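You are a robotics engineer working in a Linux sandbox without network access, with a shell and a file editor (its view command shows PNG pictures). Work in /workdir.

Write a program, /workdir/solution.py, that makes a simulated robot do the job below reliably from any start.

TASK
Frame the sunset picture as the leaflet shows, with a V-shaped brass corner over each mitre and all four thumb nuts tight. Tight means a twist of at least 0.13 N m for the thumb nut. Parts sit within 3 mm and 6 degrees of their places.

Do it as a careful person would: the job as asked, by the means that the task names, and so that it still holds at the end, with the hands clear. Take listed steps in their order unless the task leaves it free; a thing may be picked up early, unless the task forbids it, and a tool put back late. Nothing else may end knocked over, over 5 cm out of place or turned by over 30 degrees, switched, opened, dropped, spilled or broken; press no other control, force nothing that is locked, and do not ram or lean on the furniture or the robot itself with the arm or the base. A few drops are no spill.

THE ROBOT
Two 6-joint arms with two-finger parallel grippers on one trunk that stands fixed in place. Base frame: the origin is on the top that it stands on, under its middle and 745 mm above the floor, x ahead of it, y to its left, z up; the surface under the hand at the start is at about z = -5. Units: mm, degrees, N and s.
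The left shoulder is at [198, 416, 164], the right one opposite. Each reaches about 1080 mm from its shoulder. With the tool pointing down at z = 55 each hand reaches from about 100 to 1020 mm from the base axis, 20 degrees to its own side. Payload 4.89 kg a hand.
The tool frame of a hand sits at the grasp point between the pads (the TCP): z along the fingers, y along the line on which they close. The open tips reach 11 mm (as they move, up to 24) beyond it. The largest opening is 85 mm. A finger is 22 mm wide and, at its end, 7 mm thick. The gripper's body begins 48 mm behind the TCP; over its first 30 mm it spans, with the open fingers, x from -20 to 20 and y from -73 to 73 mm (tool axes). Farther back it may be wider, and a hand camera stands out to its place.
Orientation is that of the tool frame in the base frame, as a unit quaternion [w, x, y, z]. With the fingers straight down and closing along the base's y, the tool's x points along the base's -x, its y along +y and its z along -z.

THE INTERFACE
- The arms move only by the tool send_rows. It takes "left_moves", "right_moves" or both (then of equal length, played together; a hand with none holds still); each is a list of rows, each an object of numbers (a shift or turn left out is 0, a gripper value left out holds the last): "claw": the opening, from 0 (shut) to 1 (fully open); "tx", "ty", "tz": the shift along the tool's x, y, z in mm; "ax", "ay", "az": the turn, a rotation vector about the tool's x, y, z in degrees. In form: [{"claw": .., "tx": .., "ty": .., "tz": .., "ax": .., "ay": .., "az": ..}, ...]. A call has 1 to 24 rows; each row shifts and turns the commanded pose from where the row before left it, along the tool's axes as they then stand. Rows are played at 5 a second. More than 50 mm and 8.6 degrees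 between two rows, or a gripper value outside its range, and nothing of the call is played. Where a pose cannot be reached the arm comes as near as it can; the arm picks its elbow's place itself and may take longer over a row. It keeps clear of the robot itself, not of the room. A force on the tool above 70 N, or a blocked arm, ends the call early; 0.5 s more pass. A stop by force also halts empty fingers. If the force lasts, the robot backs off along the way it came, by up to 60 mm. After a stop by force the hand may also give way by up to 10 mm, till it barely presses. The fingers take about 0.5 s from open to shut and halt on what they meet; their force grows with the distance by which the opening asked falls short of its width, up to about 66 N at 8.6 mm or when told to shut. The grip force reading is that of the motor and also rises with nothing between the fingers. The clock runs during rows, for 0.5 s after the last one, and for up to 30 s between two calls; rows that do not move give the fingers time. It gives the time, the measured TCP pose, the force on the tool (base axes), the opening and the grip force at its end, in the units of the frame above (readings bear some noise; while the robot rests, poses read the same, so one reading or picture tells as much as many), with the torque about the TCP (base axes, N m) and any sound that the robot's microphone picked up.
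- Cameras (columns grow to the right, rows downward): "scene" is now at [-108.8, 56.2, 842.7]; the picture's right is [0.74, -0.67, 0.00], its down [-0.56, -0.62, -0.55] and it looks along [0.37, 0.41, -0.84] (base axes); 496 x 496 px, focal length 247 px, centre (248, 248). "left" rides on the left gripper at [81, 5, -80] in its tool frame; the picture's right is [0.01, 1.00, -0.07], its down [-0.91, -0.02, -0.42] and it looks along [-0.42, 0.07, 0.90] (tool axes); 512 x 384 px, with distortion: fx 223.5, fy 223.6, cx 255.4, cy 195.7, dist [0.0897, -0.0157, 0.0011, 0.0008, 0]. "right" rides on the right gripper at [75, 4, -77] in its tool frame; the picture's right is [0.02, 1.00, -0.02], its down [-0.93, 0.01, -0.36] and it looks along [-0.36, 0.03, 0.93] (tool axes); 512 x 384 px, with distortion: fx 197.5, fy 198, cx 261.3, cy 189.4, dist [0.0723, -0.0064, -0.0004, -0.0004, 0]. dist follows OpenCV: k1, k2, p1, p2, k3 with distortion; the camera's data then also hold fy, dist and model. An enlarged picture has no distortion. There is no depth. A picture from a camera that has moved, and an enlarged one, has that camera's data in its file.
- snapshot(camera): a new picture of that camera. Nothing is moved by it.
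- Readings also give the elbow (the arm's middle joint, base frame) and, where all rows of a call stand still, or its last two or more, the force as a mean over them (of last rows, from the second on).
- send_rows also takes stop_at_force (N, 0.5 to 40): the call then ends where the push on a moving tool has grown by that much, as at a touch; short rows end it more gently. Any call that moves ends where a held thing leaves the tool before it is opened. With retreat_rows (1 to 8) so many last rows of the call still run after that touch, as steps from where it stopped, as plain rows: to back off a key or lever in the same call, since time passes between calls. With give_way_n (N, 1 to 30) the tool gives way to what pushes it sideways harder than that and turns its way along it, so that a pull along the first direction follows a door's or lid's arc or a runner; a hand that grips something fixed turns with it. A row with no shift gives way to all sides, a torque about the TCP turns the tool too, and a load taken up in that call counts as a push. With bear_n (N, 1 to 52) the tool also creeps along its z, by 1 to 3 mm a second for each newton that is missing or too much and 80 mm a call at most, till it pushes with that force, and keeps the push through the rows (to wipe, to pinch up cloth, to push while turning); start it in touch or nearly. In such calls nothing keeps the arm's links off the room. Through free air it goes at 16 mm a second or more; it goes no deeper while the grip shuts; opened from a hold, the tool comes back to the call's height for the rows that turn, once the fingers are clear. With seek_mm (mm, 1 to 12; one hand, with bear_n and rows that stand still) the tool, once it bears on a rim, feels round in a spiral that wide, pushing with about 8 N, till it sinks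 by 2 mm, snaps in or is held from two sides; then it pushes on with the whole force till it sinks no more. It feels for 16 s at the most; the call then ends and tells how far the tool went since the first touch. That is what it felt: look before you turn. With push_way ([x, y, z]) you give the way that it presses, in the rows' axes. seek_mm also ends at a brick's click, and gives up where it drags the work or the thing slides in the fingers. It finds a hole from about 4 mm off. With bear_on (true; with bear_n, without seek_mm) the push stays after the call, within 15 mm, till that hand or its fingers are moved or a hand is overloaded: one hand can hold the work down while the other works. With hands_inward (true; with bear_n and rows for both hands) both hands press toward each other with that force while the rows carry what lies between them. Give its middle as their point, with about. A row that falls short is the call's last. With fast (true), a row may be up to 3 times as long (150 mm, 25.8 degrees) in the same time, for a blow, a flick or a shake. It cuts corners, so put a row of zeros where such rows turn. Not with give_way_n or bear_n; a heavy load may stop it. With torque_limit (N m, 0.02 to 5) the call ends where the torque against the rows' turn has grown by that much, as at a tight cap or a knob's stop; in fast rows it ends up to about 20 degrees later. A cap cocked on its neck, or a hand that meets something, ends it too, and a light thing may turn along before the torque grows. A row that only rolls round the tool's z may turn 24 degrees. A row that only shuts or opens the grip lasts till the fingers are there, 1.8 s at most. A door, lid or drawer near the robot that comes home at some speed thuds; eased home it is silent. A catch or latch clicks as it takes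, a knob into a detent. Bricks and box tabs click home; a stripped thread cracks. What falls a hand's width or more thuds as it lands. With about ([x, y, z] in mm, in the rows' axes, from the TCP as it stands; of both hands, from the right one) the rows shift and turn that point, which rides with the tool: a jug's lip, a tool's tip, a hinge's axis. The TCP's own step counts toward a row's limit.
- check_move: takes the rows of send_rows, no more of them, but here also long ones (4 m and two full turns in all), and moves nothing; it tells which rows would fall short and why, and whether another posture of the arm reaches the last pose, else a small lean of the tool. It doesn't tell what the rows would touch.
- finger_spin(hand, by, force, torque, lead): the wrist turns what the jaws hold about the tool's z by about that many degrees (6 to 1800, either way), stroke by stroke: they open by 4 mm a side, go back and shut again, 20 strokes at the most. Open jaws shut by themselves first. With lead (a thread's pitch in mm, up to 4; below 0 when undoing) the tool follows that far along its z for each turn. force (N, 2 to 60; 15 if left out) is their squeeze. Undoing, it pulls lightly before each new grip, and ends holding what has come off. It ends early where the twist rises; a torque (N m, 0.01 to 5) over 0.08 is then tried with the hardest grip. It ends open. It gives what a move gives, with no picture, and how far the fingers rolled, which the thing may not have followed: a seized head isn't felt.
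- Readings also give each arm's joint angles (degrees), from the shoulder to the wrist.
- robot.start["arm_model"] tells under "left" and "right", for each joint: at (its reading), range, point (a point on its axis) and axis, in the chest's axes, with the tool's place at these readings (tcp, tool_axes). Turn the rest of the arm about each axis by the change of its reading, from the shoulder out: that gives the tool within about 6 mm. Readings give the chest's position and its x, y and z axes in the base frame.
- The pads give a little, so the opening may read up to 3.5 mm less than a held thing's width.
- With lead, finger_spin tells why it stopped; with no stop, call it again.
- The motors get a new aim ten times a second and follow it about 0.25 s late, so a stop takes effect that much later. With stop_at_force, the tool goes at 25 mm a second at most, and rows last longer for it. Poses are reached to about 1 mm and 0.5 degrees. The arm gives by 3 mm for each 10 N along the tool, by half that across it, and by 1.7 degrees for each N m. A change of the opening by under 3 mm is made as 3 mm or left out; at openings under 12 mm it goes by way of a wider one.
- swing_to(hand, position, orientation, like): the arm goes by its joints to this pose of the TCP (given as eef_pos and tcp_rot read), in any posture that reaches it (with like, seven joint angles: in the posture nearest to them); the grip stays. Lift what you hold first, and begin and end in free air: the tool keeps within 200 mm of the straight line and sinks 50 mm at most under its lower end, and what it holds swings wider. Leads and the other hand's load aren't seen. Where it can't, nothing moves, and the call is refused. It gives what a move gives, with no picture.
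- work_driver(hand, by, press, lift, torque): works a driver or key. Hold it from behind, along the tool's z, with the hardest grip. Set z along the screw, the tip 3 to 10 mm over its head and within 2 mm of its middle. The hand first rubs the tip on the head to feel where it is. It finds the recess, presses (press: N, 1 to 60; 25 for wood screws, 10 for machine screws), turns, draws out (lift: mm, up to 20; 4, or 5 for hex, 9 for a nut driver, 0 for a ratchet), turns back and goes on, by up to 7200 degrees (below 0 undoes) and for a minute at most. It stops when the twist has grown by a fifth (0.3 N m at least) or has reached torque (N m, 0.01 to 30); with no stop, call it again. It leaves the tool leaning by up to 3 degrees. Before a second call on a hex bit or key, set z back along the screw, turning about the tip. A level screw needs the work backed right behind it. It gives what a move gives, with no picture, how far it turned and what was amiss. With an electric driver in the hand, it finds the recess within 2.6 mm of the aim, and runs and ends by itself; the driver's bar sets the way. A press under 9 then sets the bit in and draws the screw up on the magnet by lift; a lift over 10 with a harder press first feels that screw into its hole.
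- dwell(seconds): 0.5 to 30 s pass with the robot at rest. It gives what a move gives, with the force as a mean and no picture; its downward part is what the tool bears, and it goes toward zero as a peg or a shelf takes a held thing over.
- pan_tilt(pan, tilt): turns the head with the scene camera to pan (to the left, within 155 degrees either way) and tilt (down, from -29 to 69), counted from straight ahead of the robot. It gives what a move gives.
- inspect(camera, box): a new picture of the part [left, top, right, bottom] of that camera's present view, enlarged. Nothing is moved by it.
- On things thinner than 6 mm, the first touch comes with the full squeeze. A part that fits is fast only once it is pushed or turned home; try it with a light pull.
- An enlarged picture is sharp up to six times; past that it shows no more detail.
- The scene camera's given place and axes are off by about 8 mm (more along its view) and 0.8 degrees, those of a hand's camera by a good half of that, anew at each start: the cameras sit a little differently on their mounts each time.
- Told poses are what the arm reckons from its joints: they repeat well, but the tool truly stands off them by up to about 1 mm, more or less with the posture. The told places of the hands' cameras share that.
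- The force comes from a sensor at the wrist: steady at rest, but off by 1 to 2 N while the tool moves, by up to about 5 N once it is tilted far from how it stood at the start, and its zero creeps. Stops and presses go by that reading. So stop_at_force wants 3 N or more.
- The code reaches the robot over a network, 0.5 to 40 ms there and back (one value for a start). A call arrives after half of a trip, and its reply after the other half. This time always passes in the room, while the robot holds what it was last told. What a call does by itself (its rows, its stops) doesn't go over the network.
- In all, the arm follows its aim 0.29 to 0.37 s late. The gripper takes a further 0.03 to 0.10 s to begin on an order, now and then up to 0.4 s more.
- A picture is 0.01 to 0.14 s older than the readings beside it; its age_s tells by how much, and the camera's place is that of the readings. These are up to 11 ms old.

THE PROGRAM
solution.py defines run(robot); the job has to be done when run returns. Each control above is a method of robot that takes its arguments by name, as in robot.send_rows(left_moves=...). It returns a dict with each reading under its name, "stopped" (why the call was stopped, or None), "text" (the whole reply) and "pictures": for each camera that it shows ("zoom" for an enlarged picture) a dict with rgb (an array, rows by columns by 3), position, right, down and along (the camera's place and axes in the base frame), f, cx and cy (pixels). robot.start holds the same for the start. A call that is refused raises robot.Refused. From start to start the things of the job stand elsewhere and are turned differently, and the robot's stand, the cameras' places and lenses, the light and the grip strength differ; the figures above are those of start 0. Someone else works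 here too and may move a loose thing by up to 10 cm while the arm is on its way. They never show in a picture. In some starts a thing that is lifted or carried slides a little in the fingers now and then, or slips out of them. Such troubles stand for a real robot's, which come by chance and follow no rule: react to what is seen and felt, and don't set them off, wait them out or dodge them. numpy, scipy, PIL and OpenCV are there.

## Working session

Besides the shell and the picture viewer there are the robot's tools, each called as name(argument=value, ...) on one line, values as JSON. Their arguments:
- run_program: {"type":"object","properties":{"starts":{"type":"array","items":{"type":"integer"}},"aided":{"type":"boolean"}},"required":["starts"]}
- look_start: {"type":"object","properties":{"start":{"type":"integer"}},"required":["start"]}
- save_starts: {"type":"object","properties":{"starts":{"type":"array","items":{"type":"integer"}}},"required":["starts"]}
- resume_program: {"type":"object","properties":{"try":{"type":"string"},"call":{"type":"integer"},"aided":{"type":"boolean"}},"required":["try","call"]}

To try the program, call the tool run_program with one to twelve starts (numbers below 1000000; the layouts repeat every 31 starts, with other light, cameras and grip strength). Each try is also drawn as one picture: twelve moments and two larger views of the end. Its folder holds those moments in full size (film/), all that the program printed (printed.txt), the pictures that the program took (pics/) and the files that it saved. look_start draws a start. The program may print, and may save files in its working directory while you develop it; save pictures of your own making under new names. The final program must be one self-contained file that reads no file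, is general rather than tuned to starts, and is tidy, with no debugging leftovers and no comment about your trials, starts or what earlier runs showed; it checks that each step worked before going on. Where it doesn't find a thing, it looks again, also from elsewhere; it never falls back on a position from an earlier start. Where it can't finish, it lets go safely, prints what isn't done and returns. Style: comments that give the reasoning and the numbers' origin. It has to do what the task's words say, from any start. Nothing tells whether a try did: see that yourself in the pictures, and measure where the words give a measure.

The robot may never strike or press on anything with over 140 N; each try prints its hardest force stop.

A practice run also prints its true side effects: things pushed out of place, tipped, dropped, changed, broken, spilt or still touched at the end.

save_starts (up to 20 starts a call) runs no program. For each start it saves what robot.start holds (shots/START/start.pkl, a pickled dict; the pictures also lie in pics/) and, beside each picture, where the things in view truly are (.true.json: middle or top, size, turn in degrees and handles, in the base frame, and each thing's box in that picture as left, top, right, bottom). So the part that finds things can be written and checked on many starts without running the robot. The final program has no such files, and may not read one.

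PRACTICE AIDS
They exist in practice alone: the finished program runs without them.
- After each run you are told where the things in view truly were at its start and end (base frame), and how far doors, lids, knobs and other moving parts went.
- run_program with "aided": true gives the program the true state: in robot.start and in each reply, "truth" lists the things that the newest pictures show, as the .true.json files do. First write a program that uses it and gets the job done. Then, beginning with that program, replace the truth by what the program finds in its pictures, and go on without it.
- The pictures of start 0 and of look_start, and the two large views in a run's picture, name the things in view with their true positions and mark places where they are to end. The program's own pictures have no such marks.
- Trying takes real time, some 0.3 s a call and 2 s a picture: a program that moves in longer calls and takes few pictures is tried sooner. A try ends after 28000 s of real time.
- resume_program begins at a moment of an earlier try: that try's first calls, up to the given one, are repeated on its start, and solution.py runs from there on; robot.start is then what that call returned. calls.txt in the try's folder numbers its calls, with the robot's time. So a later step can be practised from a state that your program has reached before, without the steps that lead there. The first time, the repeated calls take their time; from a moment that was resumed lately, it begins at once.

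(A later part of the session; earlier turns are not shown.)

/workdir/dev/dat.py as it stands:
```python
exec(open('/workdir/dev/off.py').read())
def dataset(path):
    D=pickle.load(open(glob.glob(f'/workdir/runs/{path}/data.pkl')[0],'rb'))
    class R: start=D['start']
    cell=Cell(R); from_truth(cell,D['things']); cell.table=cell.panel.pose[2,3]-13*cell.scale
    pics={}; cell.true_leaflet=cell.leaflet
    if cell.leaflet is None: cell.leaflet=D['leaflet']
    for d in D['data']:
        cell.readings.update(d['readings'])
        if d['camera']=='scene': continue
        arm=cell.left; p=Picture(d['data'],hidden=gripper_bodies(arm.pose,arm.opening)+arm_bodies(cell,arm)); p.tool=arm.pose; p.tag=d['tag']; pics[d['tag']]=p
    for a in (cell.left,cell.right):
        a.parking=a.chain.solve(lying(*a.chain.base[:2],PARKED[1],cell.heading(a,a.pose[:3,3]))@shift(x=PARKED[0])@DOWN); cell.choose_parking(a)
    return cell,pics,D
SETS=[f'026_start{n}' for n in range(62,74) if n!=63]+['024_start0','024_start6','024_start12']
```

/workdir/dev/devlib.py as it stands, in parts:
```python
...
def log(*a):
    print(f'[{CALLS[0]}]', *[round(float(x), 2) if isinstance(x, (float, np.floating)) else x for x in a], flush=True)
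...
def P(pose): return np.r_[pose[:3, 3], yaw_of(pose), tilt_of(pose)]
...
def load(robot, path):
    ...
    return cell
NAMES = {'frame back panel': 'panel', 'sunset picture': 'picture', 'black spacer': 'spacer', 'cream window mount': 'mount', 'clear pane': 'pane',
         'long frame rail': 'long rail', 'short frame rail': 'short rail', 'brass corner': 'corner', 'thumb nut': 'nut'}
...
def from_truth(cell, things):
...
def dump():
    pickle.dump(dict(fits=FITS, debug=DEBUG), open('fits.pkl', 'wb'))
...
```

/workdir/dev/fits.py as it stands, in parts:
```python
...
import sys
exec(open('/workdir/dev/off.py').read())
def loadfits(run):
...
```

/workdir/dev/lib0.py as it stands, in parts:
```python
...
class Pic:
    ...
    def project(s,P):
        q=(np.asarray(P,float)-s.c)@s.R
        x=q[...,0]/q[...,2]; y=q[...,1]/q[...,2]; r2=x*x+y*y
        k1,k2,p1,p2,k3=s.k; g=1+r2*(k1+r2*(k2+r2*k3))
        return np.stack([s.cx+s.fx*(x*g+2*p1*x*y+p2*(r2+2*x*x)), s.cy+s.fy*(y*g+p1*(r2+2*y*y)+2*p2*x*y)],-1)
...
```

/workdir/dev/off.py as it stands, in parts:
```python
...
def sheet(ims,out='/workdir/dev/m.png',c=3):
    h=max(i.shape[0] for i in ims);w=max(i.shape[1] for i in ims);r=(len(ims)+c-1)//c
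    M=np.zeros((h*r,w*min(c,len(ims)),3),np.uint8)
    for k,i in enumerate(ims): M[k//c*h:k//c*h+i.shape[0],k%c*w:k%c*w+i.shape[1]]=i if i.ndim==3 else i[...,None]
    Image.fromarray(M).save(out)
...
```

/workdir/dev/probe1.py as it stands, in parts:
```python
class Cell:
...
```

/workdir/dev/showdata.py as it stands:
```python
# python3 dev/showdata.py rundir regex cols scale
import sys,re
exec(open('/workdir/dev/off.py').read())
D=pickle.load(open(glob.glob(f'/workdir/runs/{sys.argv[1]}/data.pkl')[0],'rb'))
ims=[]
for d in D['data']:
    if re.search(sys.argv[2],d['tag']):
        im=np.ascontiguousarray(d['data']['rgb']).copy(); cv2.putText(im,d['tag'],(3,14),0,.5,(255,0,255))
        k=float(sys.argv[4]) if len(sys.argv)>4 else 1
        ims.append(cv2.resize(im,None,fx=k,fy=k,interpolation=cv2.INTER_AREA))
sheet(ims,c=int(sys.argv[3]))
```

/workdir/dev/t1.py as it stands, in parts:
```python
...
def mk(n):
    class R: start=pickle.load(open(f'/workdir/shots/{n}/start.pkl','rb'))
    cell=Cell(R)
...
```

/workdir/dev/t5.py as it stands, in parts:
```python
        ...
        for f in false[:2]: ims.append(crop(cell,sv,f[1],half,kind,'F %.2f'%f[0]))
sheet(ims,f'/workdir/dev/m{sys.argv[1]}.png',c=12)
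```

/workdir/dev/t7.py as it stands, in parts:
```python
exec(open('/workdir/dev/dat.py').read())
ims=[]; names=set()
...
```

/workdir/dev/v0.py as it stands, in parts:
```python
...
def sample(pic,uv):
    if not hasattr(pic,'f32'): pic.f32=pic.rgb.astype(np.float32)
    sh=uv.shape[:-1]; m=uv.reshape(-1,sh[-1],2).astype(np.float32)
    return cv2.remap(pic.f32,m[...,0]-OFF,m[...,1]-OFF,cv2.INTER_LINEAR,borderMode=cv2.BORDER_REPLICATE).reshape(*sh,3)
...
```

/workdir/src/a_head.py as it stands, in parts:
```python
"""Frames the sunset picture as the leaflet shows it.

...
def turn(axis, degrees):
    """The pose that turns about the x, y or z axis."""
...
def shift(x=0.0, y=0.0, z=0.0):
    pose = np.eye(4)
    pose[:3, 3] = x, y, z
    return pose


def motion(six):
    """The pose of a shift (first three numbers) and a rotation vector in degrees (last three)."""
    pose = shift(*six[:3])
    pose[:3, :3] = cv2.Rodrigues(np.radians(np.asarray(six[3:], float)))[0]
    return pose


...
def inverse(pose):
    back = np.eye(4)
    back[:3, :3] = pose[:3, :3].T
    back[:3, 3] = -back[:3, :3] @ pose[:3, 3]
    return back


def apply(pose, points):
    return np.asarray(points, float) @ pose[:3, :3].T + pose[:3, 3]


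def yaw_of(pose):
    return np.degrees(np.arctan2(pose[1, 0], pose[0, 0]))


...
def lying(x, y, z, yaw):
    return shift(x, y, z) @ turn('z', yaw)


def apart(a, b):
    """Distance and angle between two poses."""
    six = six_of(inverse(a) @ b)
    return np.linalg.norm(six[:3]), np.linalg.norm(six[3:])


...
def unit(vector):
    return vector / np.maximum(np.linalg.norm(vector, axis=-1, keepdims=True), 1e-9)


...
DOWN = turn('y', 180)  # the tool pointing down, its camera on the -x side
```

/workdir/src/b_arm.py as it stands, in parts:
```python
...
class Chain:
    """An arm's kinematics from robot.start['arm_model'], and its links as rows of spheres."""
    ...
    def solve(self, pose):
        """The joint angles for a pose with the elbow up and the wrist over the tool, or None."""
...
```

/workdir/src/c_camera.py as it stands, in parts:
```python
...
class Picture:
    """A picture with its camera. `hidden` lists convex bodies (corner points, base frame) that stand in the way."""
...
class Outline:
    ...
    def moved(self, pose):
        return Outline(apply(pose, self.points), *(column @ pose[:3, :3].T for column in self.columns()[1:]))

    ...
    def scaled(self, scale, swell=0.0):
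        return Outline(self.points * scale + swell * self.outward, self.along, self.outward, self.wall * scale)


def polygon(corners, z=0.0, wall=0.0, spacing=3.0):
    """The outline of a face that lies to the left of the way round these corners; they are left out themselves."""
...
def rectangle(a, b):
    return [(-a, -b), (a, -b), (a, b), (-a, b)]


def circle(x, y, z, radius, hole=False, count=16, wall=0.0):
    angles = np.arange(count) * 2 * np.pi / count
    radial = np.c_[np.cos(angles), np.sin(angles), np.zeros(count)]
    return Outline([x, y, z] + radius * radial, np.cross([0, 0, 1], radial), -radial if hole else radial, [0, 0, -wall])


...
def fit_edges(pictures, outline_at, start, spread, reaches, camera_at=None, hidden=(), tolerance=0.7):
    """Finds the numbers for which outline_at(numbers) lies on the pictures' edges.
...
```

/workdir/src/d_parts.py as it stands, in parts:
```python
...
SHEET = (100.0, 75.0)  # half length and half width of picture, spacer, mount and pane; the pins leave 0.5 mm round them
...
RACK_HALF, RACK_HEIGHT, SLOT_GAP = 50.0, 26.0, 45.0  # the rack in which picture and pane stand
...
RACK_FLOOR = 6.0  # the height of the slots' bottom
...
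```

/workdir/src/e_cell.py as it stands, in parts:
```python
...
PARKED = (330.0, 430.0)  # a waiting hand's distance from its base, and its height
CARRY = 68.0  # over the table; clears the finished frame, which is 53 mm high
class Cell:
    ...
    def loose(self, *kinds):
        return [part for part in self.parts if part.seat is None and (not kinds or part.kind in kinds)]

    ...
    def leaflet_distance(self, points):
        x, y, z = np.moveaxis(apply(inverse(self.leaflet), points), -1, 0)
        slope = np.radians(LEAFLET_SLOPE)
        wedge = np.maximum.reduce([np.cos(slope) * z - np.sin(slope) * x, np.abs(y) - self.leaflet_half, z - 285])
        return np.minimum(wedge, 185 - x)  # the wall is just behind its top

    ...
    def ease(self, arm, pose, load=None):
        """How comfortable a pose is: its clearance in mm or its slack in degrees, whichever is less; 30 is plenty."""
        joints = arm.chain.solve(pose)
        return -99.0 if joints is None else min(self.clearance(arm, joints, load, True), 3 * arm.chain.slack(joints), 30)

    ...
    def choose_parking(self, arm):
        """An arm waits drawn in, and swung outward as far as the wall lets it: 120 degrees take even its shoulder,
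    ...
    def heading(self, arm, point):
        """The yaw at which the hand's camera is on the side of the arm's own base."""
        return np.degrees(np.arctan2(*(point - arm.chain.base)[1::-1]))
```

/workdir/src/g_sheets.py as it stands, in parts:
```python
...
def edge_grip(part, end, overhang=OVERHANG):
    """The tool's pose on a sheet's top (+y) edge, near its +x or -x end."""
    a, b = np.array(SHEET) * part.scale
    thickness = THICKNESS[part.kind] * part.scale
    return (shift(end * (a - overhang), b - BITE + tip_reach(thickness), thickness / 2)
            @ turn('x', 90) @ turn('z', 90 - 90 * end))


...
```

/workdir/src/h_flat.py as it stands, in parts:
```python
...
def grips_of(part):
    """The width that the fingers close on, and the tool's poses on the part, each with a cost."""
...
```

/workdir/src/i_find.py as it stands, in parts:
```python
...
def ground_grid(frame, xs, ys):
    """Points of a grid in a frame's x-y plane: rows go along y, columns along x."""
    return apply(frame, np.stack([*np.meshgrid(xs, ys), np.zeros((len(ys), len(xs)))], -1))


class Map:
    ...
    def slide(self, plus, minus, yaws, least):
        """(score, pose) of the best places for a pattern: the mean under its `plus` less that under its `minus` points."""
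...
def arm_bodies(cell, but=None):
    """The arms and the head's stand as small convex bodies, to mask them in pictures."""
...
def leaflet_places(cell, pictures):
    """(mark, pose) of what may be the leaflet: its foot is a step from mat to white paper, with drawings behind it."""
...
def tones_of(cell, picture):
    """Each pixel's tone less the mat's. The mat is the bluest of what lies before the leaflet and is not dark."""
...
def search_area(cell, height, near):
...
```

View /workdir/dev/m.png

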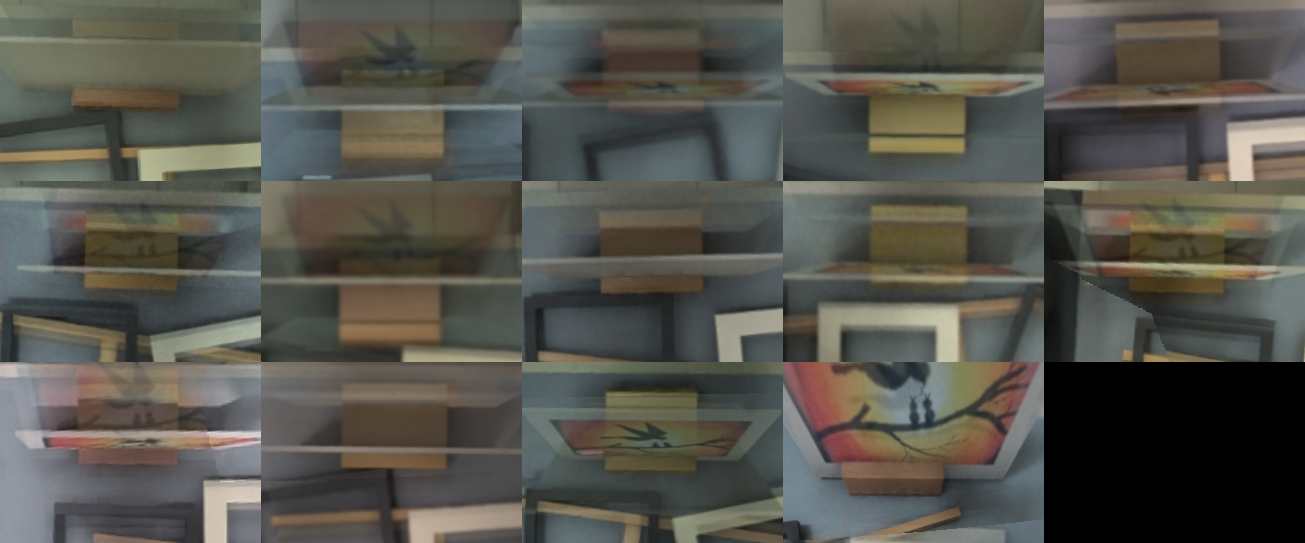

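```bash
cd /workdir; cat > dev/t8.py <<'E'
exec(open('/workdir/dev/dat.py').read())
def edges_of(p,g0=0.02,b=1.5):
    light=np.log(cv2.GaussianBlur(p.rgb,(0,0),0.8)+20)
    gy,gx=np.gradient(light,axis=(0,1))
    field=np.dstack([(gx*gx-gy*gy).sum(2),(2*gx*gy).sum(2)])/((gx*gx+gy*gy).sum(2)+g0**2)[...,None]
    return cv2.GaussianBlur(field,(0,0),b)
def edge_support(pictures,points,along):
    total=count=0
    for p in pictures:
        field,seen=sample(p,p.edges,points)
        step=p.project(points+along)[0]-p.project(points)[0]
        x,y=np.moveaxis(unit(step),-1,0); w=seen*np.linalg.norm(step,axis=-1)
        total=total+w*(field[...,0]*(y*y-x*x)-2*field[...,1]*x*y); count=count+w
    return total/(count+0.05)
def pc(cell,pictures):
    a,b=np.array(SHEET)*cell.scale
    frame,half=search_area(cell,0,None)
    grid=ground_grid(frame,*(np.arange(-h,h,4.0) for h in half))
    up=np.mean([edge_support(pictures,grid+[0,0,h],[0,0,1]) for h in np.linspace(35,2*b-5,7)],0)
    peaks=up==maximum_filter(up,5)
    ends=grid[peaks][np.argsort(-up[peaks])[:80]]
    out=[]; ol=polygon(rectangle(a,b),spacing=6); ol=ol[ol.points[:,1]>25-b]
    for p,q in itertools.combinations(ends,2):
        if abs(np.linalg.norm(p-q)-2*a)<16:
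            pose=lying(*(p+q)/2,np.degrees(np.arctan2(*(p-q)[1::-1])))@shift(z=RACK_FLOOR*cell.scale+b)@turn('x',90)
            o=ol.moved(pose); out.append((edge_support(pictures,o.points[None],o.along[None]).mean(),pose))
    return sorted(out,key=lambda t:-t[0]),up,frame,half
ims=[]
for s in SETS[int(sys.argv[1])::2]:
    cell,pics,D=dataset(s); sv=[p for t,p in pics.items() if t.startswith('survey')]
    for p in sv: p.edges=edges_of(p)
    pic=cell.loose('picture')[0]; t0=time.time()
    c,up,frame,half=pc(cell,sv)
    print(s[-2:],round(time.time()-t0),len(c),[(round(sc,2),apply(inverse(pic.pose),p[:3,3])[::2].round().tolist()) for sc,p in c[:4]])
    im=np.dstack([np.clip(up*400,0,255).astype(np.uint8)]*3)
    for e in (-1,1):
        q=(apply(inverse(frame)@pic.pose,[e*100*cell.scale,0,0])[:2]+half)/4; cv2.circle(im,tuple(q.round().astype(int)),6,(255,0,0))
    ims.append(im)
sheet(ims,out=f'/workdir/dev/m{sys.argv[1]}.png',c=7)
E
export OMP_NUM_THREADS=1; python3 dev/t8.py 0 > /tmp/a.txt 2>&1 & python3 dev/t8.py 1 > /tmp/b.txt 2>&1; wait; cat /tmp/a.txt /tmp/b.txt | sed 's/np.float64//g'
```

```text
62 1 129 [((0.67), [32.0, -889.0]), ((0.6), [-198.0, 51.0]), ((0.52), [38.0, -871.0]), ((0.5), [46.0, -873.0])]
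65 1 103 [((0.72), [253.0, -117.0]), ((0.7), [235.0, -109.0]), ((0.69), [215.0, -105.0]), ((0.68), [209.0, -103.0])]
67 1 87 [((0.78), [-263.0, 120.0]), ((0.75), [-291.0, 131.0]), ((0.72), [-301.0, 134.0]), ((0.71), [-307.0, 136.0])]
69 1 103 [((0.59), [213.0, -63.0]), ((0.57), [207.0, -59.0]), ((0.57), [179.0, -37.0]), ((0.56), [201.0, -57.0])]
71 1 68 [((0.62), [-263.0, 119.0]), ((0.54), [-241.0, 106.0]), ((0.48), [-247.0, 106.0]), ((0.45), [-259.0, 111.0])]
73 1 109 [((0.67), [-3.0, -7.0]), ((0.63), [17.0, 15.0]), ((0.61), [15.0, 9.0]), ((0.6), [-5.0, 9.0])]
t6 1 84 [((0.58), [-1.0, -0.0]), ((0.57), [-3.0, -110.0]), ((0.57), [27.0, -122.0]), ((0.56), [5.0, -112.0])]
64 1 68 [((0.68), [243.0, -86.0]), ((0.56), [217.0, -72.0]), ((0.55), [223.0, -52.0]), ((0.5), [227.0, -66.0])]
66 1 82 [((0.67), [234.0, -49.0]), ((0.65), [178.0, -31.0]), ((0.59), [192.0, -13.0]), ((0.57), [186.0, -29.0])]
68 1 89 [((0.65), [242.0, -97.0]), ((0.61), [-1.0, 1.0]), ((0.61), [196.0, -84.0]), ((0.6), [202.0, -87.0])]
70 1 123 [((0.53), [-143.0, -136.0]), ((0.51), [1.0, 0.0]), ((0.47), [-192.0, 53.0]), ((0.41), [-210.0, 34.0])]
72 1 113 [((0.69), [264.0, -95.0]), ((0.57), [56.0, 239.0]), ((0.52), [64.0, 217.0]), ((0.5), [4.0, 8.0])]
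t0 1 127 [((0.64), [-1.0, 4.0]), ((0.56), [-35.0, -330.0]), ((0.55), [-35.0, -352.0]), ((0.55), [-34.0, -384.0])]
12 1 160 [((0.47), [119.0, -71.0]), ((0.44), [157.0, -183.0]), ((0.4), [203.0, 561.0]), ((0.37), [205.0, 353.0])]
```

```bash
cd /workdir; python3 - <<'E'
s=open('dev/t8.py').read()
s=s.replace("[:80]]","[:250]]")
s=s.replace("""            o=ol.moved(pose); out.append((edge_support(pictures,o.points[None],o.along[None]).mean(),pose))
    return sorted(out,key=lambda t:-t[0]),up,frame,half""","""            out.append(pose)
    os_=[ol.moved(pose) for pose in out]
    sup=edge_support(pictures,np.array([o.points for o in os_]),np.array([o.along for o in os_])).mean(1)
    fr,_=search_area(cell,RACK_HEIGHT,None)
    warm=Map(pictures,[np.float32(np.clip(tones_of(cell,p)[...,1]/0.3-0.5,0,1)) for p in pictures],fr,half,2)
    def at(pts):
        q=np.array([(apply(inverse(fr)@pose,pts)[:,:2]+half)/2 for pose in out],np.float32)
        return cv2.remap(warm.values,q[...,0],q[...,1],cv2.INTER_LINEAR).mean(1)
    g=lambda xs:np.array([(x,RACK_HEIGHT-RACK_FLOOR-75,z) for x in xs for z in (-14,-10,-6,6,10,14)])*cell.scale
    rack=np.minimum(at(g((-40,-30,-15)))-at(g((-60,-70))),at(g((40,30,15)))-at(g((60,70))))
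    return sorted([(s*max(r,0),p,s,r) for s,r,p in zip(sup,rack,out)],key=lambda t:-t[0]),up,frame,half""")
s=s.replace("(round(sc,2),apply","(round(sc,2),round(s1,2),round(float(s2),2),apply").replace("for sc,p in c[:4]","for sc,p,s1,s2 in c[:3]")
open('dev/t8.py','w').write(s)
E
export OMP_NUM_THREADS=1; python3 dev/t8.py 0 > /tmp/a.txt 2>&1 & python3 dev/t8.py 1 > /tmp/b.txt 2>&1; wait; cat /tmp/a.txt /tmp/b.txt | sed 's/np.float64//g'
```

```text
62 1 1175 [((0.14), (0.25), 0.57, [1.0, -6.0]), ((0.13), (0.19), 0.67, [-255.0, -374.0]), ((0.12), (0.23), 0.54, [-271.0, -578.0])]
65 1 1026 [((0.18), (0.26), 0.71, [245.0, 583.0]), ((0.17), (0.25), 0.68, [251.0, 583.0]), ((0.17), (0.23), 0.71, [247.0, 391.0])]
67 1 1001 [((0.25), (0.56), 0.44, [3.0, 3.0]), ((0.21), (0.31), 0.68, [-250.0, -370.0]), ((0.21), (0.3), 0.69, [-244.0, -370.0])]
69 1 970 [((0.36), (0.5), 0.72, [-1.0, 9.0]), ((0.28), (0.28), 0.98, [-5.0, 53.0]), ((0.23), (0.29), 0.79, [-5.0, 33.0])]
71 1 900 [((0.26), (0.51), 0.52, [-5.0, 2.0]), ((0.12), (0.23), 0.55, [-268.0, -591.0]), ((0.1), (0.22), 0.47, [-260.0, -588.0])]
73 1 830 [((0.29), (0.67), 0.44, [-3.0, -7.0]), ((0.19), (0.5), 0.39, [-3.0, 17.0]), ((0.19), (0.43), 0.44, [1.0, -7.0])]
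t6 1 849 [((0.13), (0.23), 0.55, [225.0, 636.0]), ((0.11), (0.43), 0.25, [-41.0, -96.0]), ((0.1), (0.14), 0.75, [249.0, 648.0])]
64 1 1053 [((0.18), (0.19), 0.97, [7.0, 56.0]), ((0.18), (0.48), 0.38, [-1.0, -0.0]), ((0.18), (0.24), 0.76, [237.0, 422.0])]
66 1 923 [((0.25), (0.4), 0.63, [6.0, 27.0]), ((0.24), (0.28), 0.85, [8.0, 39.0]), ((0.21), (0.21), 0.99, [-0.0, 47.0])]
68 1 1041 [((0.49), (0.61), 0.8, [-1.0, 1.0]), ((0.3), (0.49), 0.61, [-7.0, 1.0]), ((0.27), (0.47), 0.57, [1.0, 9.0])]
70 1 878 [((0.27), (0.51), 0.53, [1.0, 0.0]), ((0.17), (0.23), 0.73, [-265.0, -443.0]), ((0.16), (0.22), 0.75, [-256.0, -438.0])]
72 1 1125 [((0.2), (0.31), 0.64, [-2.0, -0.0]), ((0.19), (0.5), 0.38, [4.0, 8.0]), ((0.17), (0.34), 0.5, [4.0, -14.0])]
t0 1 990 [((0.52), (0.64), 0.81, [-1.0, 4.0]), ((0.15), (0.28), 0.53, [-277.0, -372.0]), ((0.14), (0.32), 0.45, [-5.0, -8.0])]
12 1 1084 [((0.22), (0.34), 0.63, [241.0, 353.0]), ((0.17), (0.28), 0.62, [245.0, 349.0]), ((0.16), (0.25), 0.65, [253.0, 349.0])]
```

```bash
cd /workdir; python3 dev/showdata.py 024_start12 'survey|rack' 4 0.75; cat runs/024_start12/printed.txt | head -20
```

```text
[0] leaflet 0.26 [778.43 419.73  -5.   -38.     0.  ]
[3] left [-145.47  -23.86   96.13   72.29   89.99  -23.96]
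[3] right [ 30.6 -24.   96.3  72.3  89.8  30.6]
[6] -350 True [384.2  301.9  323.9   52.15   9.85]
[9] -100 True [538.1  499.   323.6   52.15   9.85]
[12] 150 True [692.7  695.   323.    52.15   9.85]
[15] 400 True [ 771.8   773.    299.5  -128.31   10.22]
[18] 650 True [ 842.3   863.1   195.6  -127.98   39.9 ]
[18] back False [ 842.3   863.1   195.6  -127.98   39.9 ]
[18] ['corner', 'corner', 'corner', 'corner', 'long rail', 'long rail', 'mount', 'nut', 'nut', 'nut', 'nut', 'pane', 'picture', 'short rail', 'short rail', 'spacer']
[24] 0 True
[27] 1 True
[30] 2 True
[33] 3 True
[36] 4 True
[39] 5 True
[42] 6 True
[45] 7 True
[49] 8 True
[57] [np.float64(7.160448719716806), np.float64(6.860448719716809)] 6.37
```

View /workdir/dev/m.png

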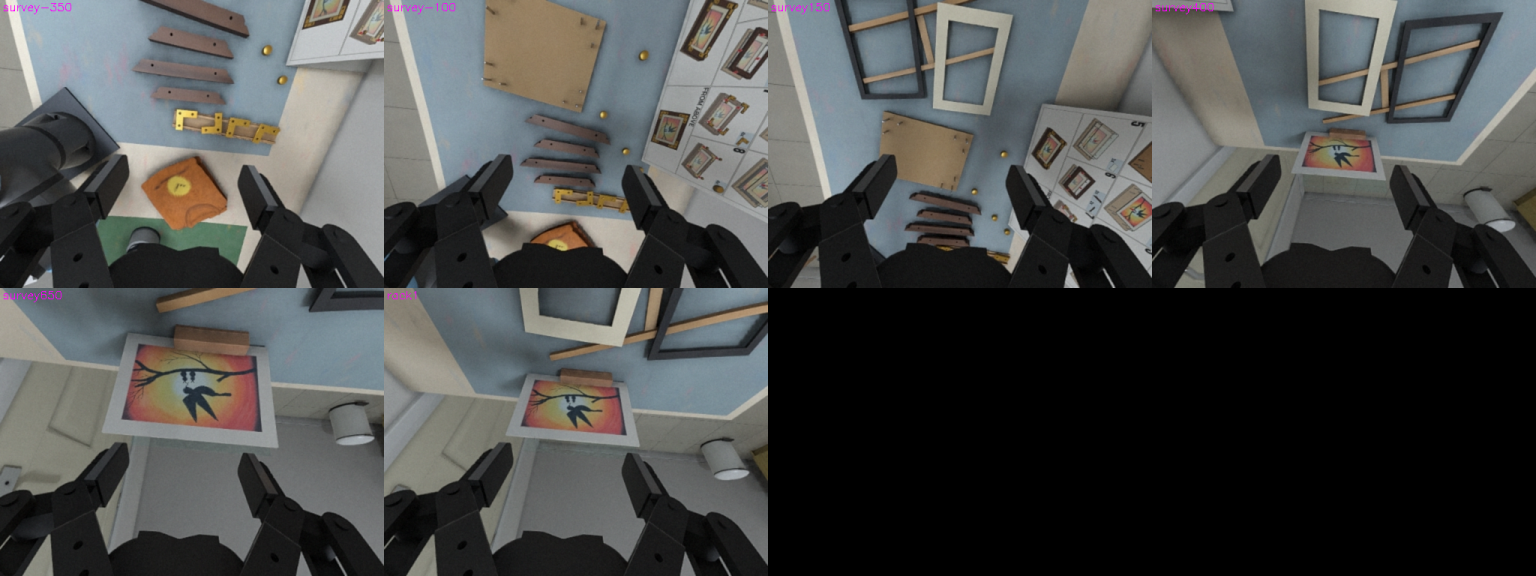

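```bash
cd /workdir; cat > dev/lay.py <<'E'
exec(open('/workdir/dev/off.py').read())
def things_of(n):
    things=[]; src=[]
    for m in (n,n+31):
        for f in glob.glob(f'/workdir/shots/{m}/pics/*.true.json'):
            tr=json.load(open(f)); src.append(tr if isinstance(tr,list) else tr.get('things',tr))
    for f in glob.glob(f'/workdir/runs/026_start{n+62}/data.pkl')+glob.glob(f'/workdir/runs/024_start{n}/data.pkl'): src.append(pickle.load(open(f,'rb'))['things'])
    for tr in src:
        for t in tr:
            if not any(u['name']==t['name'] and np.linalg.norm(np.subtract(u['centre'],t['centre'])[:2])<25 for u in things): things.append(t)
    return things
def mk(n):
    class R: start=pickle.load(open(f'/workdir/shots/{n}/start.pkl','rb'))
    cell=Cell(R); cell.things=things_of(n)
    from_truth(cell,cell.things); cell.table=cell.panel.pose[2,3]-13*cell.scale; cell.carry=CARRY
    if cell.leaflet is None: cell.leaflet=leaflet_places(cell,[Picture(R.start['pictures']['scene'],hidden=arm_bodies(cell))])[0][1]
    cell.leaflet_half=220
    for a in (cell.left,cell.right):
        a.parking=a.chain.solve(lying(*a.chain.base[:2],PARKED[1],cell.heading(a,a.pose[:3,3]))@shift(x=PARKED[0])@DOWN)
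        cell.choose_parking(a)
    return cell
E
cat > dev/t9.py <<'E'
exec(open('/workdir/dev/lay.py').read())
for n in range(int(sys.argv[1]),31,2):
    cell=mk(n); out=[]
    for p in cell.loose('picture','pane'):
        cell.part=p
        e=max(cell.ease(cell.left,p.pose@edge_grip(p,end)) for end in (1,-1))
        out.append('%s r%d e%d'%(p.kind[:3],np.linalg.norm((p.pose[:3,3]-cell.left.chain.base)[:2]),e))
    cell.parts=[p for p in cell.parts if p.kind not in ('picture','pane')]
    for p in cell.parts:
        w,grips=grips_of(p)
        if p.kind=='corner': grips+=[(g@turn('z',180),c) for g,c in grips]
        e=[max(min(cell.ease(a,p.pose@g),cell.ease(a,shift(z=60)@p.pose@g)) for g,c in grips) for a in (cell.left,cell.right)]
        if max(e)<10: out.append('%s(%d,%d) %d/%d'%(p.kind,*p.pose[:2,3],*e))
    print('%2d'%n,len(cell.parts),'yaw%d'%yaw_of(cell.leaflet),' | '.join(out))
E
export OMP_NUM_THREADS=1; python3 dev/t9.py 0 > /tmp/a.txt 2>&1 & python3 dev/t9.py 1 > /tmp/b.txt 2>&1; wait; cat /tmp/a.txt /tmp/b.txt | sort -n
```

```text
 0 14 yaw3 pic r674 e30 | pan r719 e30 | short rail(269,484) -99/-99
 1 14 yaw5 pic r226 e30 | pan r233 e30 | corner(234,-417) -18/-99
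 2 14 yaw-4 pan r348 e30 | pic r376 e30
 3 14 yaw2 pic r266 e30 | pan r288 e30 | nut(171,344) -99/-99
 4 14 yaw-6 pic r307 e30 | pan r289 e30 | spacer(226,363) -99/-23
 5 14 yaw0 pic r256 e30 | pan r279 e30
 6 14 yaw3 pic r354 e30 | pan r387 e30 | nut(595,-86) -12/-12
 7 14 yaw-7 pic r351 e30 | pan r337 e30
 8 14 yaw6 pic r313 e30 | pan r343 e30
 9 14 yaw1 pic r260 e30 | pan r280 e30 | nut(176,231) -99/-34
10 14 yaw3 pic r204 e27 | pan r210 e30 | short rail(39,-268) 6/-99 | corner(239,-408) -10/-99
11 14 yaw-6 pic r671 e30 | pan r711 e30 | long rail(292,428) -99/0
12 14 yaw-38 pic r958 e-99 | pan r996 e-99
13 14 yaw-4 pic r476 e30
14 13 yaw4 pic r228 e30
15 13 yaw-8 pic r342 e30 | pan r359 e30
16 10 yaw-7 pic r322 e30 | pan r331 e30 | corner(314,-456) -99/5
17 12 yaw3 pic r270 e30 | pan r294 e30 | spacer(225,409) -99/-38
18 12 yaw-5 pic r298 e30 | pan r311 e30
19 12 yaw2 pic r259 e30 | pan r238 e30
20 13 yaw-6 pic r384 e30 | pan r359 e30
21 12 yaw2 pic r435 e30 | pan r401 e30
22 13 yaw2 pic r217 e30 | pan r207 e30
23 12 yaw-4 
24 13 yaw5 spacer(234,440) -99/7
25 12 yaw-2 pic r243 e30
26 13 yaw-8 pic r343 e30 | pan r359 e30
27 13 yaw-4 pic r361 e30 | pan r337 e30
28 13 yaw-6 pic r394 e30 | pan r424 e30
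29 12 yaw-7 pic r319 e30 | pan r328 e30
30 11 yaw6 pan r222 e30
```

```bash
cd /workdir; cat > dev/t10.py <<'E'
exec(open('/workdir/dev/lay.py').read())
cell=mk(12); ch=cell.left.chain
print([ (t['name'],t['centre'],t['yaw']) for t in cell.things if t['name'] in ('sunset picture','clear pane','black spacer','cream window mount')], ch.base, ch.range)
Chain.slack=lambda self,j: 1
for p in cell.loose('picture','pane'):
    print(p.kind, P(p.pose))
    for out in (0,5,10,15,20,30):
      row=[]
      for lean in (0,20,40,60,80):
        best=-1
        for end in (1,-1):
          for sg in (1,-1):
            for so in (1,-1):
              for oh in (58,25):
                g=edge_grip(p,end,oh); T=p.pose@g@shift(z=15)@turn('x',so*out)@turn('y',sg*lean)@shift(z=-15)
                j=ch.solve(T)
                if j is not None: best=max(best,j[2])
        row.append(int(best))
      print(out,row)
E
python3 dev/t10.py
```

```text
[('sunset picture', [877.0, 918.0, 77.0], -38.0), ('black spacer', [630.0, 898.0, 7.0], -121.0), ('cream window mount', [772.0, 769.0, 5.0], -130.0), ('clear pane', [893.0, 965.0, 77.0], -38.0)] [ 60.08 419.99 164.  ] [[-170.  170.]
 [ -95.  112.]
 [   2.  164.]
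 [ -66.  273.]
 [-170.  170.]
 [-175.  175.]]
picture [877.95 919.22  77.   -38.    90.  ]
0 [-1, -1, 13, 24, 26]
5 [-1, 15, 28, 32, 28]
10 [14, 30, 37, 38, 30]
15 [30, 40, 44, 43, 33]
20 [40, 47, 50, 47, 36]
30 [54, 59, 59, 53, 41]
pane [893.95 966.22  77.   -38.    90.  ]
0 [-1, -1, -1, -1, -1]
5 [-1, -1, -1, -1, -1]
10 [-1, -1, -1, -1, -1]
15 [-1, 16, 22, 19, -1]
20 [18, 30, 32, 27, -1]
30 [40, 46, 44, 36, 10]
```

look_start(start=12)

```text
time: 0.0
left_eef_pos: [463.4, 540.5, 329.5]
left_tcp_rot: [0.0, 0.0, 1.0, 0.0]
left_force: [0.0, 0.0, 0.0]
left_wrist_torque: [0.0, 0.0, 0.0]
left_opening: 85.2
left_grip_force: 0.0
left_joint angles: [-35.2, -12.7, 0.0, 103.7, 91.1, 90.0, -35.2]
left_elbow: [-11.9, 361.2, 578.8]
right_eef_pos: [386.3, 41.5, 336.7]
right_tcp_rot: [-0.002, -0.001, 1.0, -0.001]
right_force: [0.0, 0.0, 0.0]
right_wrist_torque: [0.0, 0.0, 0.0]
right_opening: 85.2
right_grip_force: 0.0
right_joint angles: [41.0, 7.8, 0.0, 83.0, 90.7, 89.9, 40.9]
right_elbow: [99.0, -377.0, 584.9]
chest position: [-0.0, -0.0, 164.0]
chest axes: [[1.0, -0.0002, 0.0], [0.0002, 1.0, 0.0], [0.0, 0.0, 1.0]]
head pan, tilt: [29.2, 47.4]
pictures: runs/027_start12/pics/000_scene.png, runs/027_start12/pics/000_right.png, runs/027_start12/pics/000_left.png
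```

View /workdir/runs/027_start12/pics/000_scene.png

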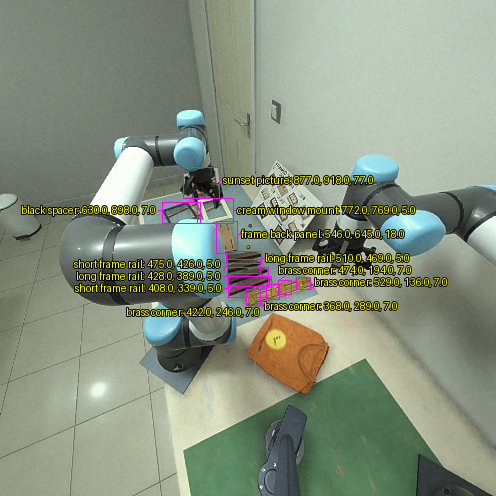

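```bash
cd /workdir; cat > dev/t8.py <<'E'
exec(open('/workdir/dev/dat.py').read())
def edges_of(p,g0=0.02,b=1.5):
    light=np.log(cv2.GaussianBlur(p.rgb,(0,0),0.8)+20)
    gy,gx=np.gradient(light,axis=(0,1))
    field=np.dstack([(gx*gx-gy*gy).sum(2),(2*gx*gy).sum(2)])/((gx*gx+gy*gy).sum(2)+g0**2)[...,None]
    return cv2.GaussianBlur(field,(0,0),b)
def edge_support(pictures,points,along):
    total=count=0
    for p in pictures:
        field,seen=sample(p,p.edges,points)
        step=p.project(points+along)[0]-p.project(points)[0]
        x,y=np.moveaxis(unit(step),-1,0); w=seen*np.linalg.norm(step,axis=-1)
        total=total+w*(field[...,0]*(y*y-x*x)-2*field[...,1]*x*y); count=count+w
    return total/(count+0.05)
def pc(cell,pictures):
    s=cell.scale; a,b=np.array(SHEET)*s
    frame,half=search_area(cell,RACK_HEIGHT*s,None)
    g=lambda xs,ys:np.array([(sx*x,y,0) for x in xs for y in ys for sx in (-1,1)])*s
    poses=[]
    for p in pictures:
        warm=Map([p],[np.float32(np.clip(tones_of(cell,p)[...,1]/0.3-0.5,0,1))],frame,half,3)
        poses+=warm.slide(g(np.arange(2,46,4),(-4,0,4)),np.r_[g(np.arange(56,80,4),(-4,0,4)),g(np.arange(2,46,8),(-30,))],np.arange(0,360,5),0.5)[:60]
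    poses=[(sc,pose) for sc,pose in poses if cell.leaflet_distance(pose[:3,3])>20]
    ol=polygon(rectangle(a,b),spacing=8); ol=ol[ol.points[:,1]>25-b].moved(shift(z=(RACK_FLOOR-RACK_HEIGHT)*s+b)@turn('x',90))
    tries=[lying(x,y,0,yaw) for x in (-16,-8,0,8,16) for y in np.arange(-10,65,4) for yaw in (-3,0,3)]
    pts=np.array([apply(t,ol.points) for t in tries]); al=np.array([ol.along@t[:3,:3].T for t in tries]); out=[]
    for sc,pose in poses:
        sup=edge_support(pictures,apply(pose,pts),al@pose[:3,:3].T)
        sup=np.mean([sup[:,ol.outward@d>.9].mean(1) for d in ([1,0,0],[-1,0,0],[0,0,1])],0)
        out.append((sc*sup.max(),pose@tries[sup.argmax()]@shift(z=(RACK_FLOOR-RACK_HEIGHT)*s+b)@turn('x',90),sup.max(),sc))
    return sorted(out,key=lambda t:-t[0])
for s in SETS[int(sys.argv[1])::2]:
    cell,pics,D=dataset(s); sv=[p for t,p in pics.items() if t.startswith('survey')]
    for p in sv: p.edges=edges_of(p)
    pic=cell.loose('picture')[0]; t0=time.time()
    c=pc(cell,sv); f=lambda t:(round(t[0],2),round(t[2],2),round(float(t[3]),2),apply(inverse(pic.pose),t[1][:3,3])[::2].round().tolist())
    print(s[-2:],round(time.time()-t0),len(c),[f(t) for t in c if apart(t[1],pic.pose)[0]<12][:1],[f(t) for t in c if apart(t[1],pic.pose)[0]>12][:2])
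E
export OMP_NUM_THREADS=1; python3 dev/t8.py 0 > /tmp/a.txt 2>&1 & python3 dev/t8.py 1 > /tmp/b.txt 2>&1; wait; cat /tmp/a.txt /tmp/b.txt | sed 's/np.float64//g'
```

```text
62 5 211 [((0.41), (0.41), 1.0, [4.0, 1.0])] [((0.32), (0.32), 1.0, [121.0, -335.0]), ((0.3), (0.3), 1.0, [117.0, -332.0])]
65 6 224 [((0.52), (0.52), 1.0, [8.0, 2.0])] [((0.53), (0.53), 1.0, [11.0, 5.0]), ((0.45), (0.55), 0.81, [13.0, 4.0])]
67 5 217 [((0.52), (0.52), 1.0, [4.0, 2.0])] [((0.32), (0.41), 0.77, [-124.0, -225.0]), ((0.31), (0.33), 0.95, [-249.0, -373.0])]
69 5 214 [((0.51), (0.53), 0.97, [-2.0, 6.0])] [((0.42), (0.55), 0.76, [-96.0, 223.0]), ((0.41), (0.52), 0.79, [-95.0, 242.0])]
71 6 193 [((0.49), (0.5), 0.98, [-7.0, 6.0])] [((0.3), (0.32), 0.94, [-4.0, 13.0]), ((0.29), (0.32), 0.92, [-138.0, -646.0])]
73 5 212 [((0.62), (0.63), 1.0, [-4.0, -8.0])] [((0.41), (0.53), 0.77, [23.0, 13.0]), ((0.36), (0.42), 0.86, [-14.0, -2.0])]
t6 6 230 [((0.55), (0.55), 1.0, [-1.0, 1.0])] [((0.29), (0.42), 0.69, [166.0, -132.0]), ((0.29), (0.43), 0.67, [-158.0, -124.0])]
64 6 238 [((0.48), (0.48), 1.0, [1.0, -0.0])] [((0.44), (0.48), 0.93, [9.0, -35.0]), ((0.39), (0.43), 0.91, [-13.0, 939.0])]
66 6 212 [((0.54), (0.54), 1.0, [4.0, 3.0])] [((0.42), (0.42), 1.0, [20.0, 15.0]), ((0.42), (0.42), 1.0, [20.0, 14.0])]
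68 6 215 [((0.61), (0.61), 1.0, [1.0, 1.0])] [((0.31), (0.34), 0.92, [-3.0, -26.0]), ((0.3), (0.32), 0.93, [204.0, 657.0])]
70 5 199 [((0.52), (0.52), 1.0, [1.0, -3.0])] [((0.3), (0.35), 0.86, [81.0, -138.0]), ((0.3), (0.36), 0.84, [82.0, -135.0])]
72 6 223 [((0.6), (0.6), 1.0, [3.0, 3.0])] [((0.45), (0.52), 0.86, [170.0, 138.0]), ((0.39), (0.5), 0.77, [169.0, 136.0])]
t0 4 156 [((0.62), (0.62), 1.0, [-2.0, 4.0])] [((0.37), (0.41), 0.9, [-4.0, -497.0]), ((0.32), (0.35), 0.9, [34.0, -487.0])]
12 6 245 [((0.54), (0.54), 1.0, [-2.0, 6.0])] [((0.3), (0.36), 0.84, [246.0, 555.0]), ((0.3), (0.32), 0.94, [-66.0, 111.0])]
```

```bash
cd /workdir; cut -c1-170 runs/023_start27/printed.txt | grep -v truth | awk '/twist/{printf "%s ", $3; next}{print}' | head -60; tail -5 runs/023_start27/calls.txt | cut -c1-300
```

```text
[351] plan 30.6 [  0.     0.    28.21 180.     0.  ] [111.55  84.47  28.16   0.     0.  ]
[355] nut [-0.33 -0.79 -0.   -0.    0.    0.  ] 0.92 48
[359] short 0.0 opening 20.4 20.36 77.0 [ 0.2 -0.3 -0.3]
[360] opening 20.4 [ 0.6  0.2 -0.5]
[365] stud [0.4 0.3 0. ] 0.61
[370] in hand [-0.56 -0.33 -0.16  0.   -0.   -0.  ] 0.96 56
[371]    settle [-0.52  0.54  0.04  0.16 -0.    0.07] [-0.19  0.12  0.02]
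[372]    settle [ 0.16  0.21  0.14  0.16 -0.    0.07] [0.04 0.06 0.06]
[372] settled [  0.16   0.21 -13.4    0.16  -0.     0.07] [ 0.1 -0.7  0.2]
[373] short 9.1 [-0.44  0.14 -9.1   0.16 -0.    0.07] [-0.3 -0.4  0.6]
[374] wiggle 0.3 [-0.34  0.23 -6.6   0.16 -0.    0.07] [-1.9  0.4  5.2]
[375]    rest [-0.34  0.23 -6.6   0.16 -0.    0.07] [-1.8  0.7  5.3]
[376] stroke 0 None [  0.63  -0.71  -6.2    0.1    0.09 106.28] [-4.2  3.7  4.1] [-0.03  0.08 -0.01] 20.4
[381] stroke 1 None [  0.17   0.31  -3.8   -0.18   0.19 106.4 ] [ 1.2 -0.4  0. ] [ 0.07  0.17 -0.02] 20.4
[385] stroke 2 None [  0.37   0.4   -2.8   -0.28   0.29 106.64] [ 0.1 -0.3  0.5] [ 0.01  0.04 -0.02] 20.4
[390] stroke 3 None [  0.37   0.3   -2.3    0.     0.19 106.53] [ 0.5 -0.1  0.2] [ 0.01  0.11 -0.01] 20.4
[394] stroke 4 None [  0.56   0.19  -1.1   -0.28   0.29 106.75] [-0.4 -0.7 -0.1] [ 0.13 -0.01 -0.01] 20.0
[399] stroke 5 None [  0.16   0.01  -0.6   -0.28   0.29 106.28] [ 0.6 -0.9  0.1] [ 0.08  0.1  -0.03] 20.4
[402]    TEXT stopped in row 2 (left hand): the held thing left the tool; the commanded pose is now the measured one
[403] stroke 6 None [  0.36   0.     0.6   -0.37   0.01 106.4 ] [ 0.4 -0.6 -2.7] [ 0.05  0.02 -0.01] 20.0
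[408] stroke 7 None [  0.15  -0.19   0.9   -0.18   0.19 106.53] [0.6 0.1 0.9] [0.06 0.06 0.  ] 20.0
[412] stroke 8 stopped in row 6 (left hand): the torque grew by the amount asked; the commanded pose is now the measured one [   0.14   -0.29    1.4    -0.01   -0.2  -132
0.03 0.02 0.03 0.02 0.1 0.11 0.09 0.12 0.16 0.12 0.11 0.18 0.22 0.24 0.23 [435] stroke 9 stopped in row 2 (left hand): the torque grew by the amount asked; the commanded pose is now the measured one [  0.14  -0.49   1.9    0.11   0.1  140.62] [
0.22 0.16 0.24 0.31 [447] panel [-0.06 -0.87  0.98 -0.26] 0.77 359
[447] CHECK nut [ 0.22  1.22 -0.   -0.   -0.   -0.  ] 0.75 52
[447] plan 21.34 [ 0.    0.   28.21 30.    0.  ] [-111.55   84.47   28.16   90.      0.  ]
[451] nut [-1.4   0.18 -0.    0.    0.    0.  ] 0.81 48
[455] short 0.0 opening 20.4 20.36 77.5 [-0.3 -0.4  0.7]
[456] opening 20.4 [-0.2 -0.2 -1. ]
[461] stud [0.5 1.4 0. ] 0.46
[466] in hand [ 0.01 -0.31 -0.01  0.   -0.   -0.  ] 0.98 56
[467]    settle [-0.09  0.21 -0.22 -0.11 -0.03  0.08] [-0.01  0.1  -0.06]
[467] settled [ -0.09   0.21 -13.76  -0.11  -0.03   0.08] [-1.1 -0.7 -0.2]
[468] short 10.36 [ -0.32   0.43 -10.36  -0.11  -0.03   0.08] [-0.1 -0.7  0.7]
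[469] wiggle 0.3 [ -0.32   0.43 -10.36  -0.08  -0.14   0.08] [-0.8 -0.8  3.2]
[470]    rest [ -0.32   0.43 -10.36  -0.11  -0.03   0.08] [-1.  -0.8  3.2]
[471] wiggle 1.2 [ -0.27   0.12 -10.36  -0.11  -0.03   0.08] [-0.1 -0.3  3.6]
[472]    rest [ -0.18   0.16 -10.36  -0.11  -0.03   0.08] [ 0.  -0.6  3.5]
[473] wiggle 2.2 [ 0.01 -0.42 -6.36 -0.22 -0.05  0.08] [-3.   3.8  4.4]
[474]    rest [ 0.01 -0.42 -6.36 -0.11 -0.03  0.08] [-2.7  3.3  3.9]
[475] stroke 0 None [ 0.14 -0.46 -6.36  0.03 -0.11 18.43] [-2.4  3.8  3.2] [ 0.02  0.02 -0.01] 20.4
[480] stroke 1 None [-0.22 -0.2  -4.46 -0.17 -0.28 18.77] [-0.9 -0.1 -0.5] [ 0.17 -0.04  0.02] 20.4
[483]    TEXT stopped in row 2 (left hand): the held thing left the tool; the commanded pose is now the measured one
[484] stroke 2 None [-0.17 -0.29 -3.46  0.    0.   18.43] [-0.2  0.3 -3.2] [ 0.06  0.02 -0.01] 20.4
[489] stroke 3 None [-0.18 -0.06 -3.56  0.    0.   18.43] [-0.7  0.1 -0.3] [ 0.05 -0.05  0.  ] 20.4
[493] stroke 4 None [-0.04 -0.33 -2.36 -0.25  0.06 18.66] [-0.8  0.6 -0.2] [-0.02 -0.03 -0.01] 20.0
[498] stroke 5 None [ 0.23 -0.19 -1.66 -0.08 -0.14 18.43] [-0.5  0.4  0. ] [-0.02 -0.02  0.01] 20.0
[502] stroke 6 None [ 0.14 -0.24 -1.26  0.    0.   18.43] [-0.1  0.2 -0.2] [0.   0.02 0.  ] 20.4
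[507] stroke 7 None [ 0.14 -0.46 -0.16 -0.25  0.06 18.66] [ 0.  -0.4  0.4] [0.06 0.03 0.  ] 20.0
[511] stroke 8 stopped in row 7 (left hand): the torque grew by the amount asked; the commanded pose is now the measured one [  0.23  -0.64   0.34  -0.08   0.34 172.83] [
-0.06 0.21 0.02 -0.03 0.21 0.33 [525] panel [-0.06  0.23  1.11 -0.03] 0.88 360
[525] CHECK nut [0.74 1.25 0.   0.   0.   0.  ] 0.7 50
521 762.9 s send_rows
522 764.0 s send_rows
523 766.5 s send_rows
524 767.4 s send_rows
525 767.4 s snapshot
```

```bash
cd /workdir
cat > dev/t11.py <<'E'
# calibrate each dataset offline, cache
exec(open('/workdir/dev/dat.py').read())
out={}
for s in SETS[int(sys.argv[1])::2]:
    cell,pics,D=dataset(s); pictures=[p for t,p in pics.items() if t.startswith('cal')]
    nominal,guess=cell.panel.nominal,cell.panel.pose
    f=lambda n: nominal.scaled(n[10],n[11]).moved(guess@lying(*n[6:10]))
    n,share,_=fit_edges(pictures,f,[0]*10+[1,0],[5,5,5,.5,.5,.5,8,8,6,3,.03,.05],(12,7,4,2,1.2,1),camera_at=lambda p,n:p.told@motion(n[:6]))
    print(s,n,round(cell.scale,3),round(share,2)); out[s]=n
pickle.dump(out,open(f'/workdir/dev/cal{sys.argv[1]}.pkl','wb'))
E
cat > dev/two.sh <<'E'
#!/bin/bash
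export OMP_NUM_THREADS=1 OPENBLAS_NUM_THREADS=1; cd /workdir; python3 dev/$1.py 0 $2 > /tmp/a.txt 2>&1 & python3 dev/$1.py 1 $2 > /tmp/b.txt 2>&1; wait; cat /tmp/a.txt /tmp/b.txt | sed 's/np.float64//g;s/np.float32//g'
E
chmod +x dev/two.sh; dev/two.sh t11
cat >> dev/dat.py <<'E'
def calibrated(s):
    cell,pics,D=dataset(s); n={**pickle.load(open('/workdir/dev/cal0.pkl','rb')),**pickle.load(open('/workdir/dev/cal1.pkl','rb'))}[s]
    for p in pics.values(): p.pose=p.told@motion(n[:6])
    cell.left.camera_error=n[:6]; cell.leaflet_half=210
    return cell,pics,D
E
```

```text
026_start62 [-3.14 -0.85  7.15  0.34 -0.21 -0.39  0.29 -0.01 -0.39 -0.59  1.05  0.  ] 1.05 0.96
026_start65 [-1.38 -1.42 -2.91 -0.03 -0.2  -0.27  0.26 -0.16  0.05  0.19  0.97 -0.  ] 0.966 0.92
026_start67 [-4.62  1.24 -5.52  0.18 -0.14 -0.17  0.24 -0.07  0.06 -0.09  1.04 -0.02] 1.042 0.95
026_start69 [-1.87  5.03 -3.31  0.1   0.1   0.03  0.06 -0.26  0.5  -0.6   1.01 -0.01] 1.013 0.96
026_start71 [ 2.29 -2.94  2.02  0.34  0.28  0.38 -1.23  0.29  0.15 -0.84  0.96 -0.02] 0.958 0.95
026_start73 [ 1.45 -3.9  -1.23  0.41 -0.31  0.08  0.05  0.59 -0.1   0.29  1.   -0.02] 1.0 0.95
024_start6 [ 1.66  6.23 -2.19  0.41  0.21 -0.27  1.09 -0.23 -0.31  0.28  0.93 -0.02] 0.929 0.95
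026_start64 [ 1.25 -0.76 -9.1   0.08 -0.01  0.41  0.66  0.29  0.29 -0.19  1.04 -0.03] 1.042 0.95
026_start66 [ 3.23 -1.77  2.03 -0.3  -0.09  0.44 -0.75 -0.56 -0.25 -0.21  0.95 -0.01] 0.954 0.95
026_start68 [-1.47 -0.25  1.57  0.14  0.24 -0.44  1.61  0.2  -0.47  0.4   0.93  0.  ] 0.929 0.95
026_start70 [-0.18  3.94  9.97  0.4  -0.11  0.09 -0.49  0.08  0.17  0.14  1.   -0.03] 1.004 0.95
026_start72 [ 2.74 -1.72  2.55 -0.31  0.06 -0.36  0.17 -0.53  0.01  0.44  0.94 -0.01] 0.945 0.95
024_start0 [ 0.19 -2.51 -2.03 -0.27  0.43  0.17 -0.16 -0.01  0.23 -0.17  1.05 -0.02] 1.05 0.93
024_start12 [-2.76  1.9   2.2  -0.6   0.08 -0.74 -0.64 -0.08  0.65  0.82  1.03 -0.01] 1.034 0.92
```

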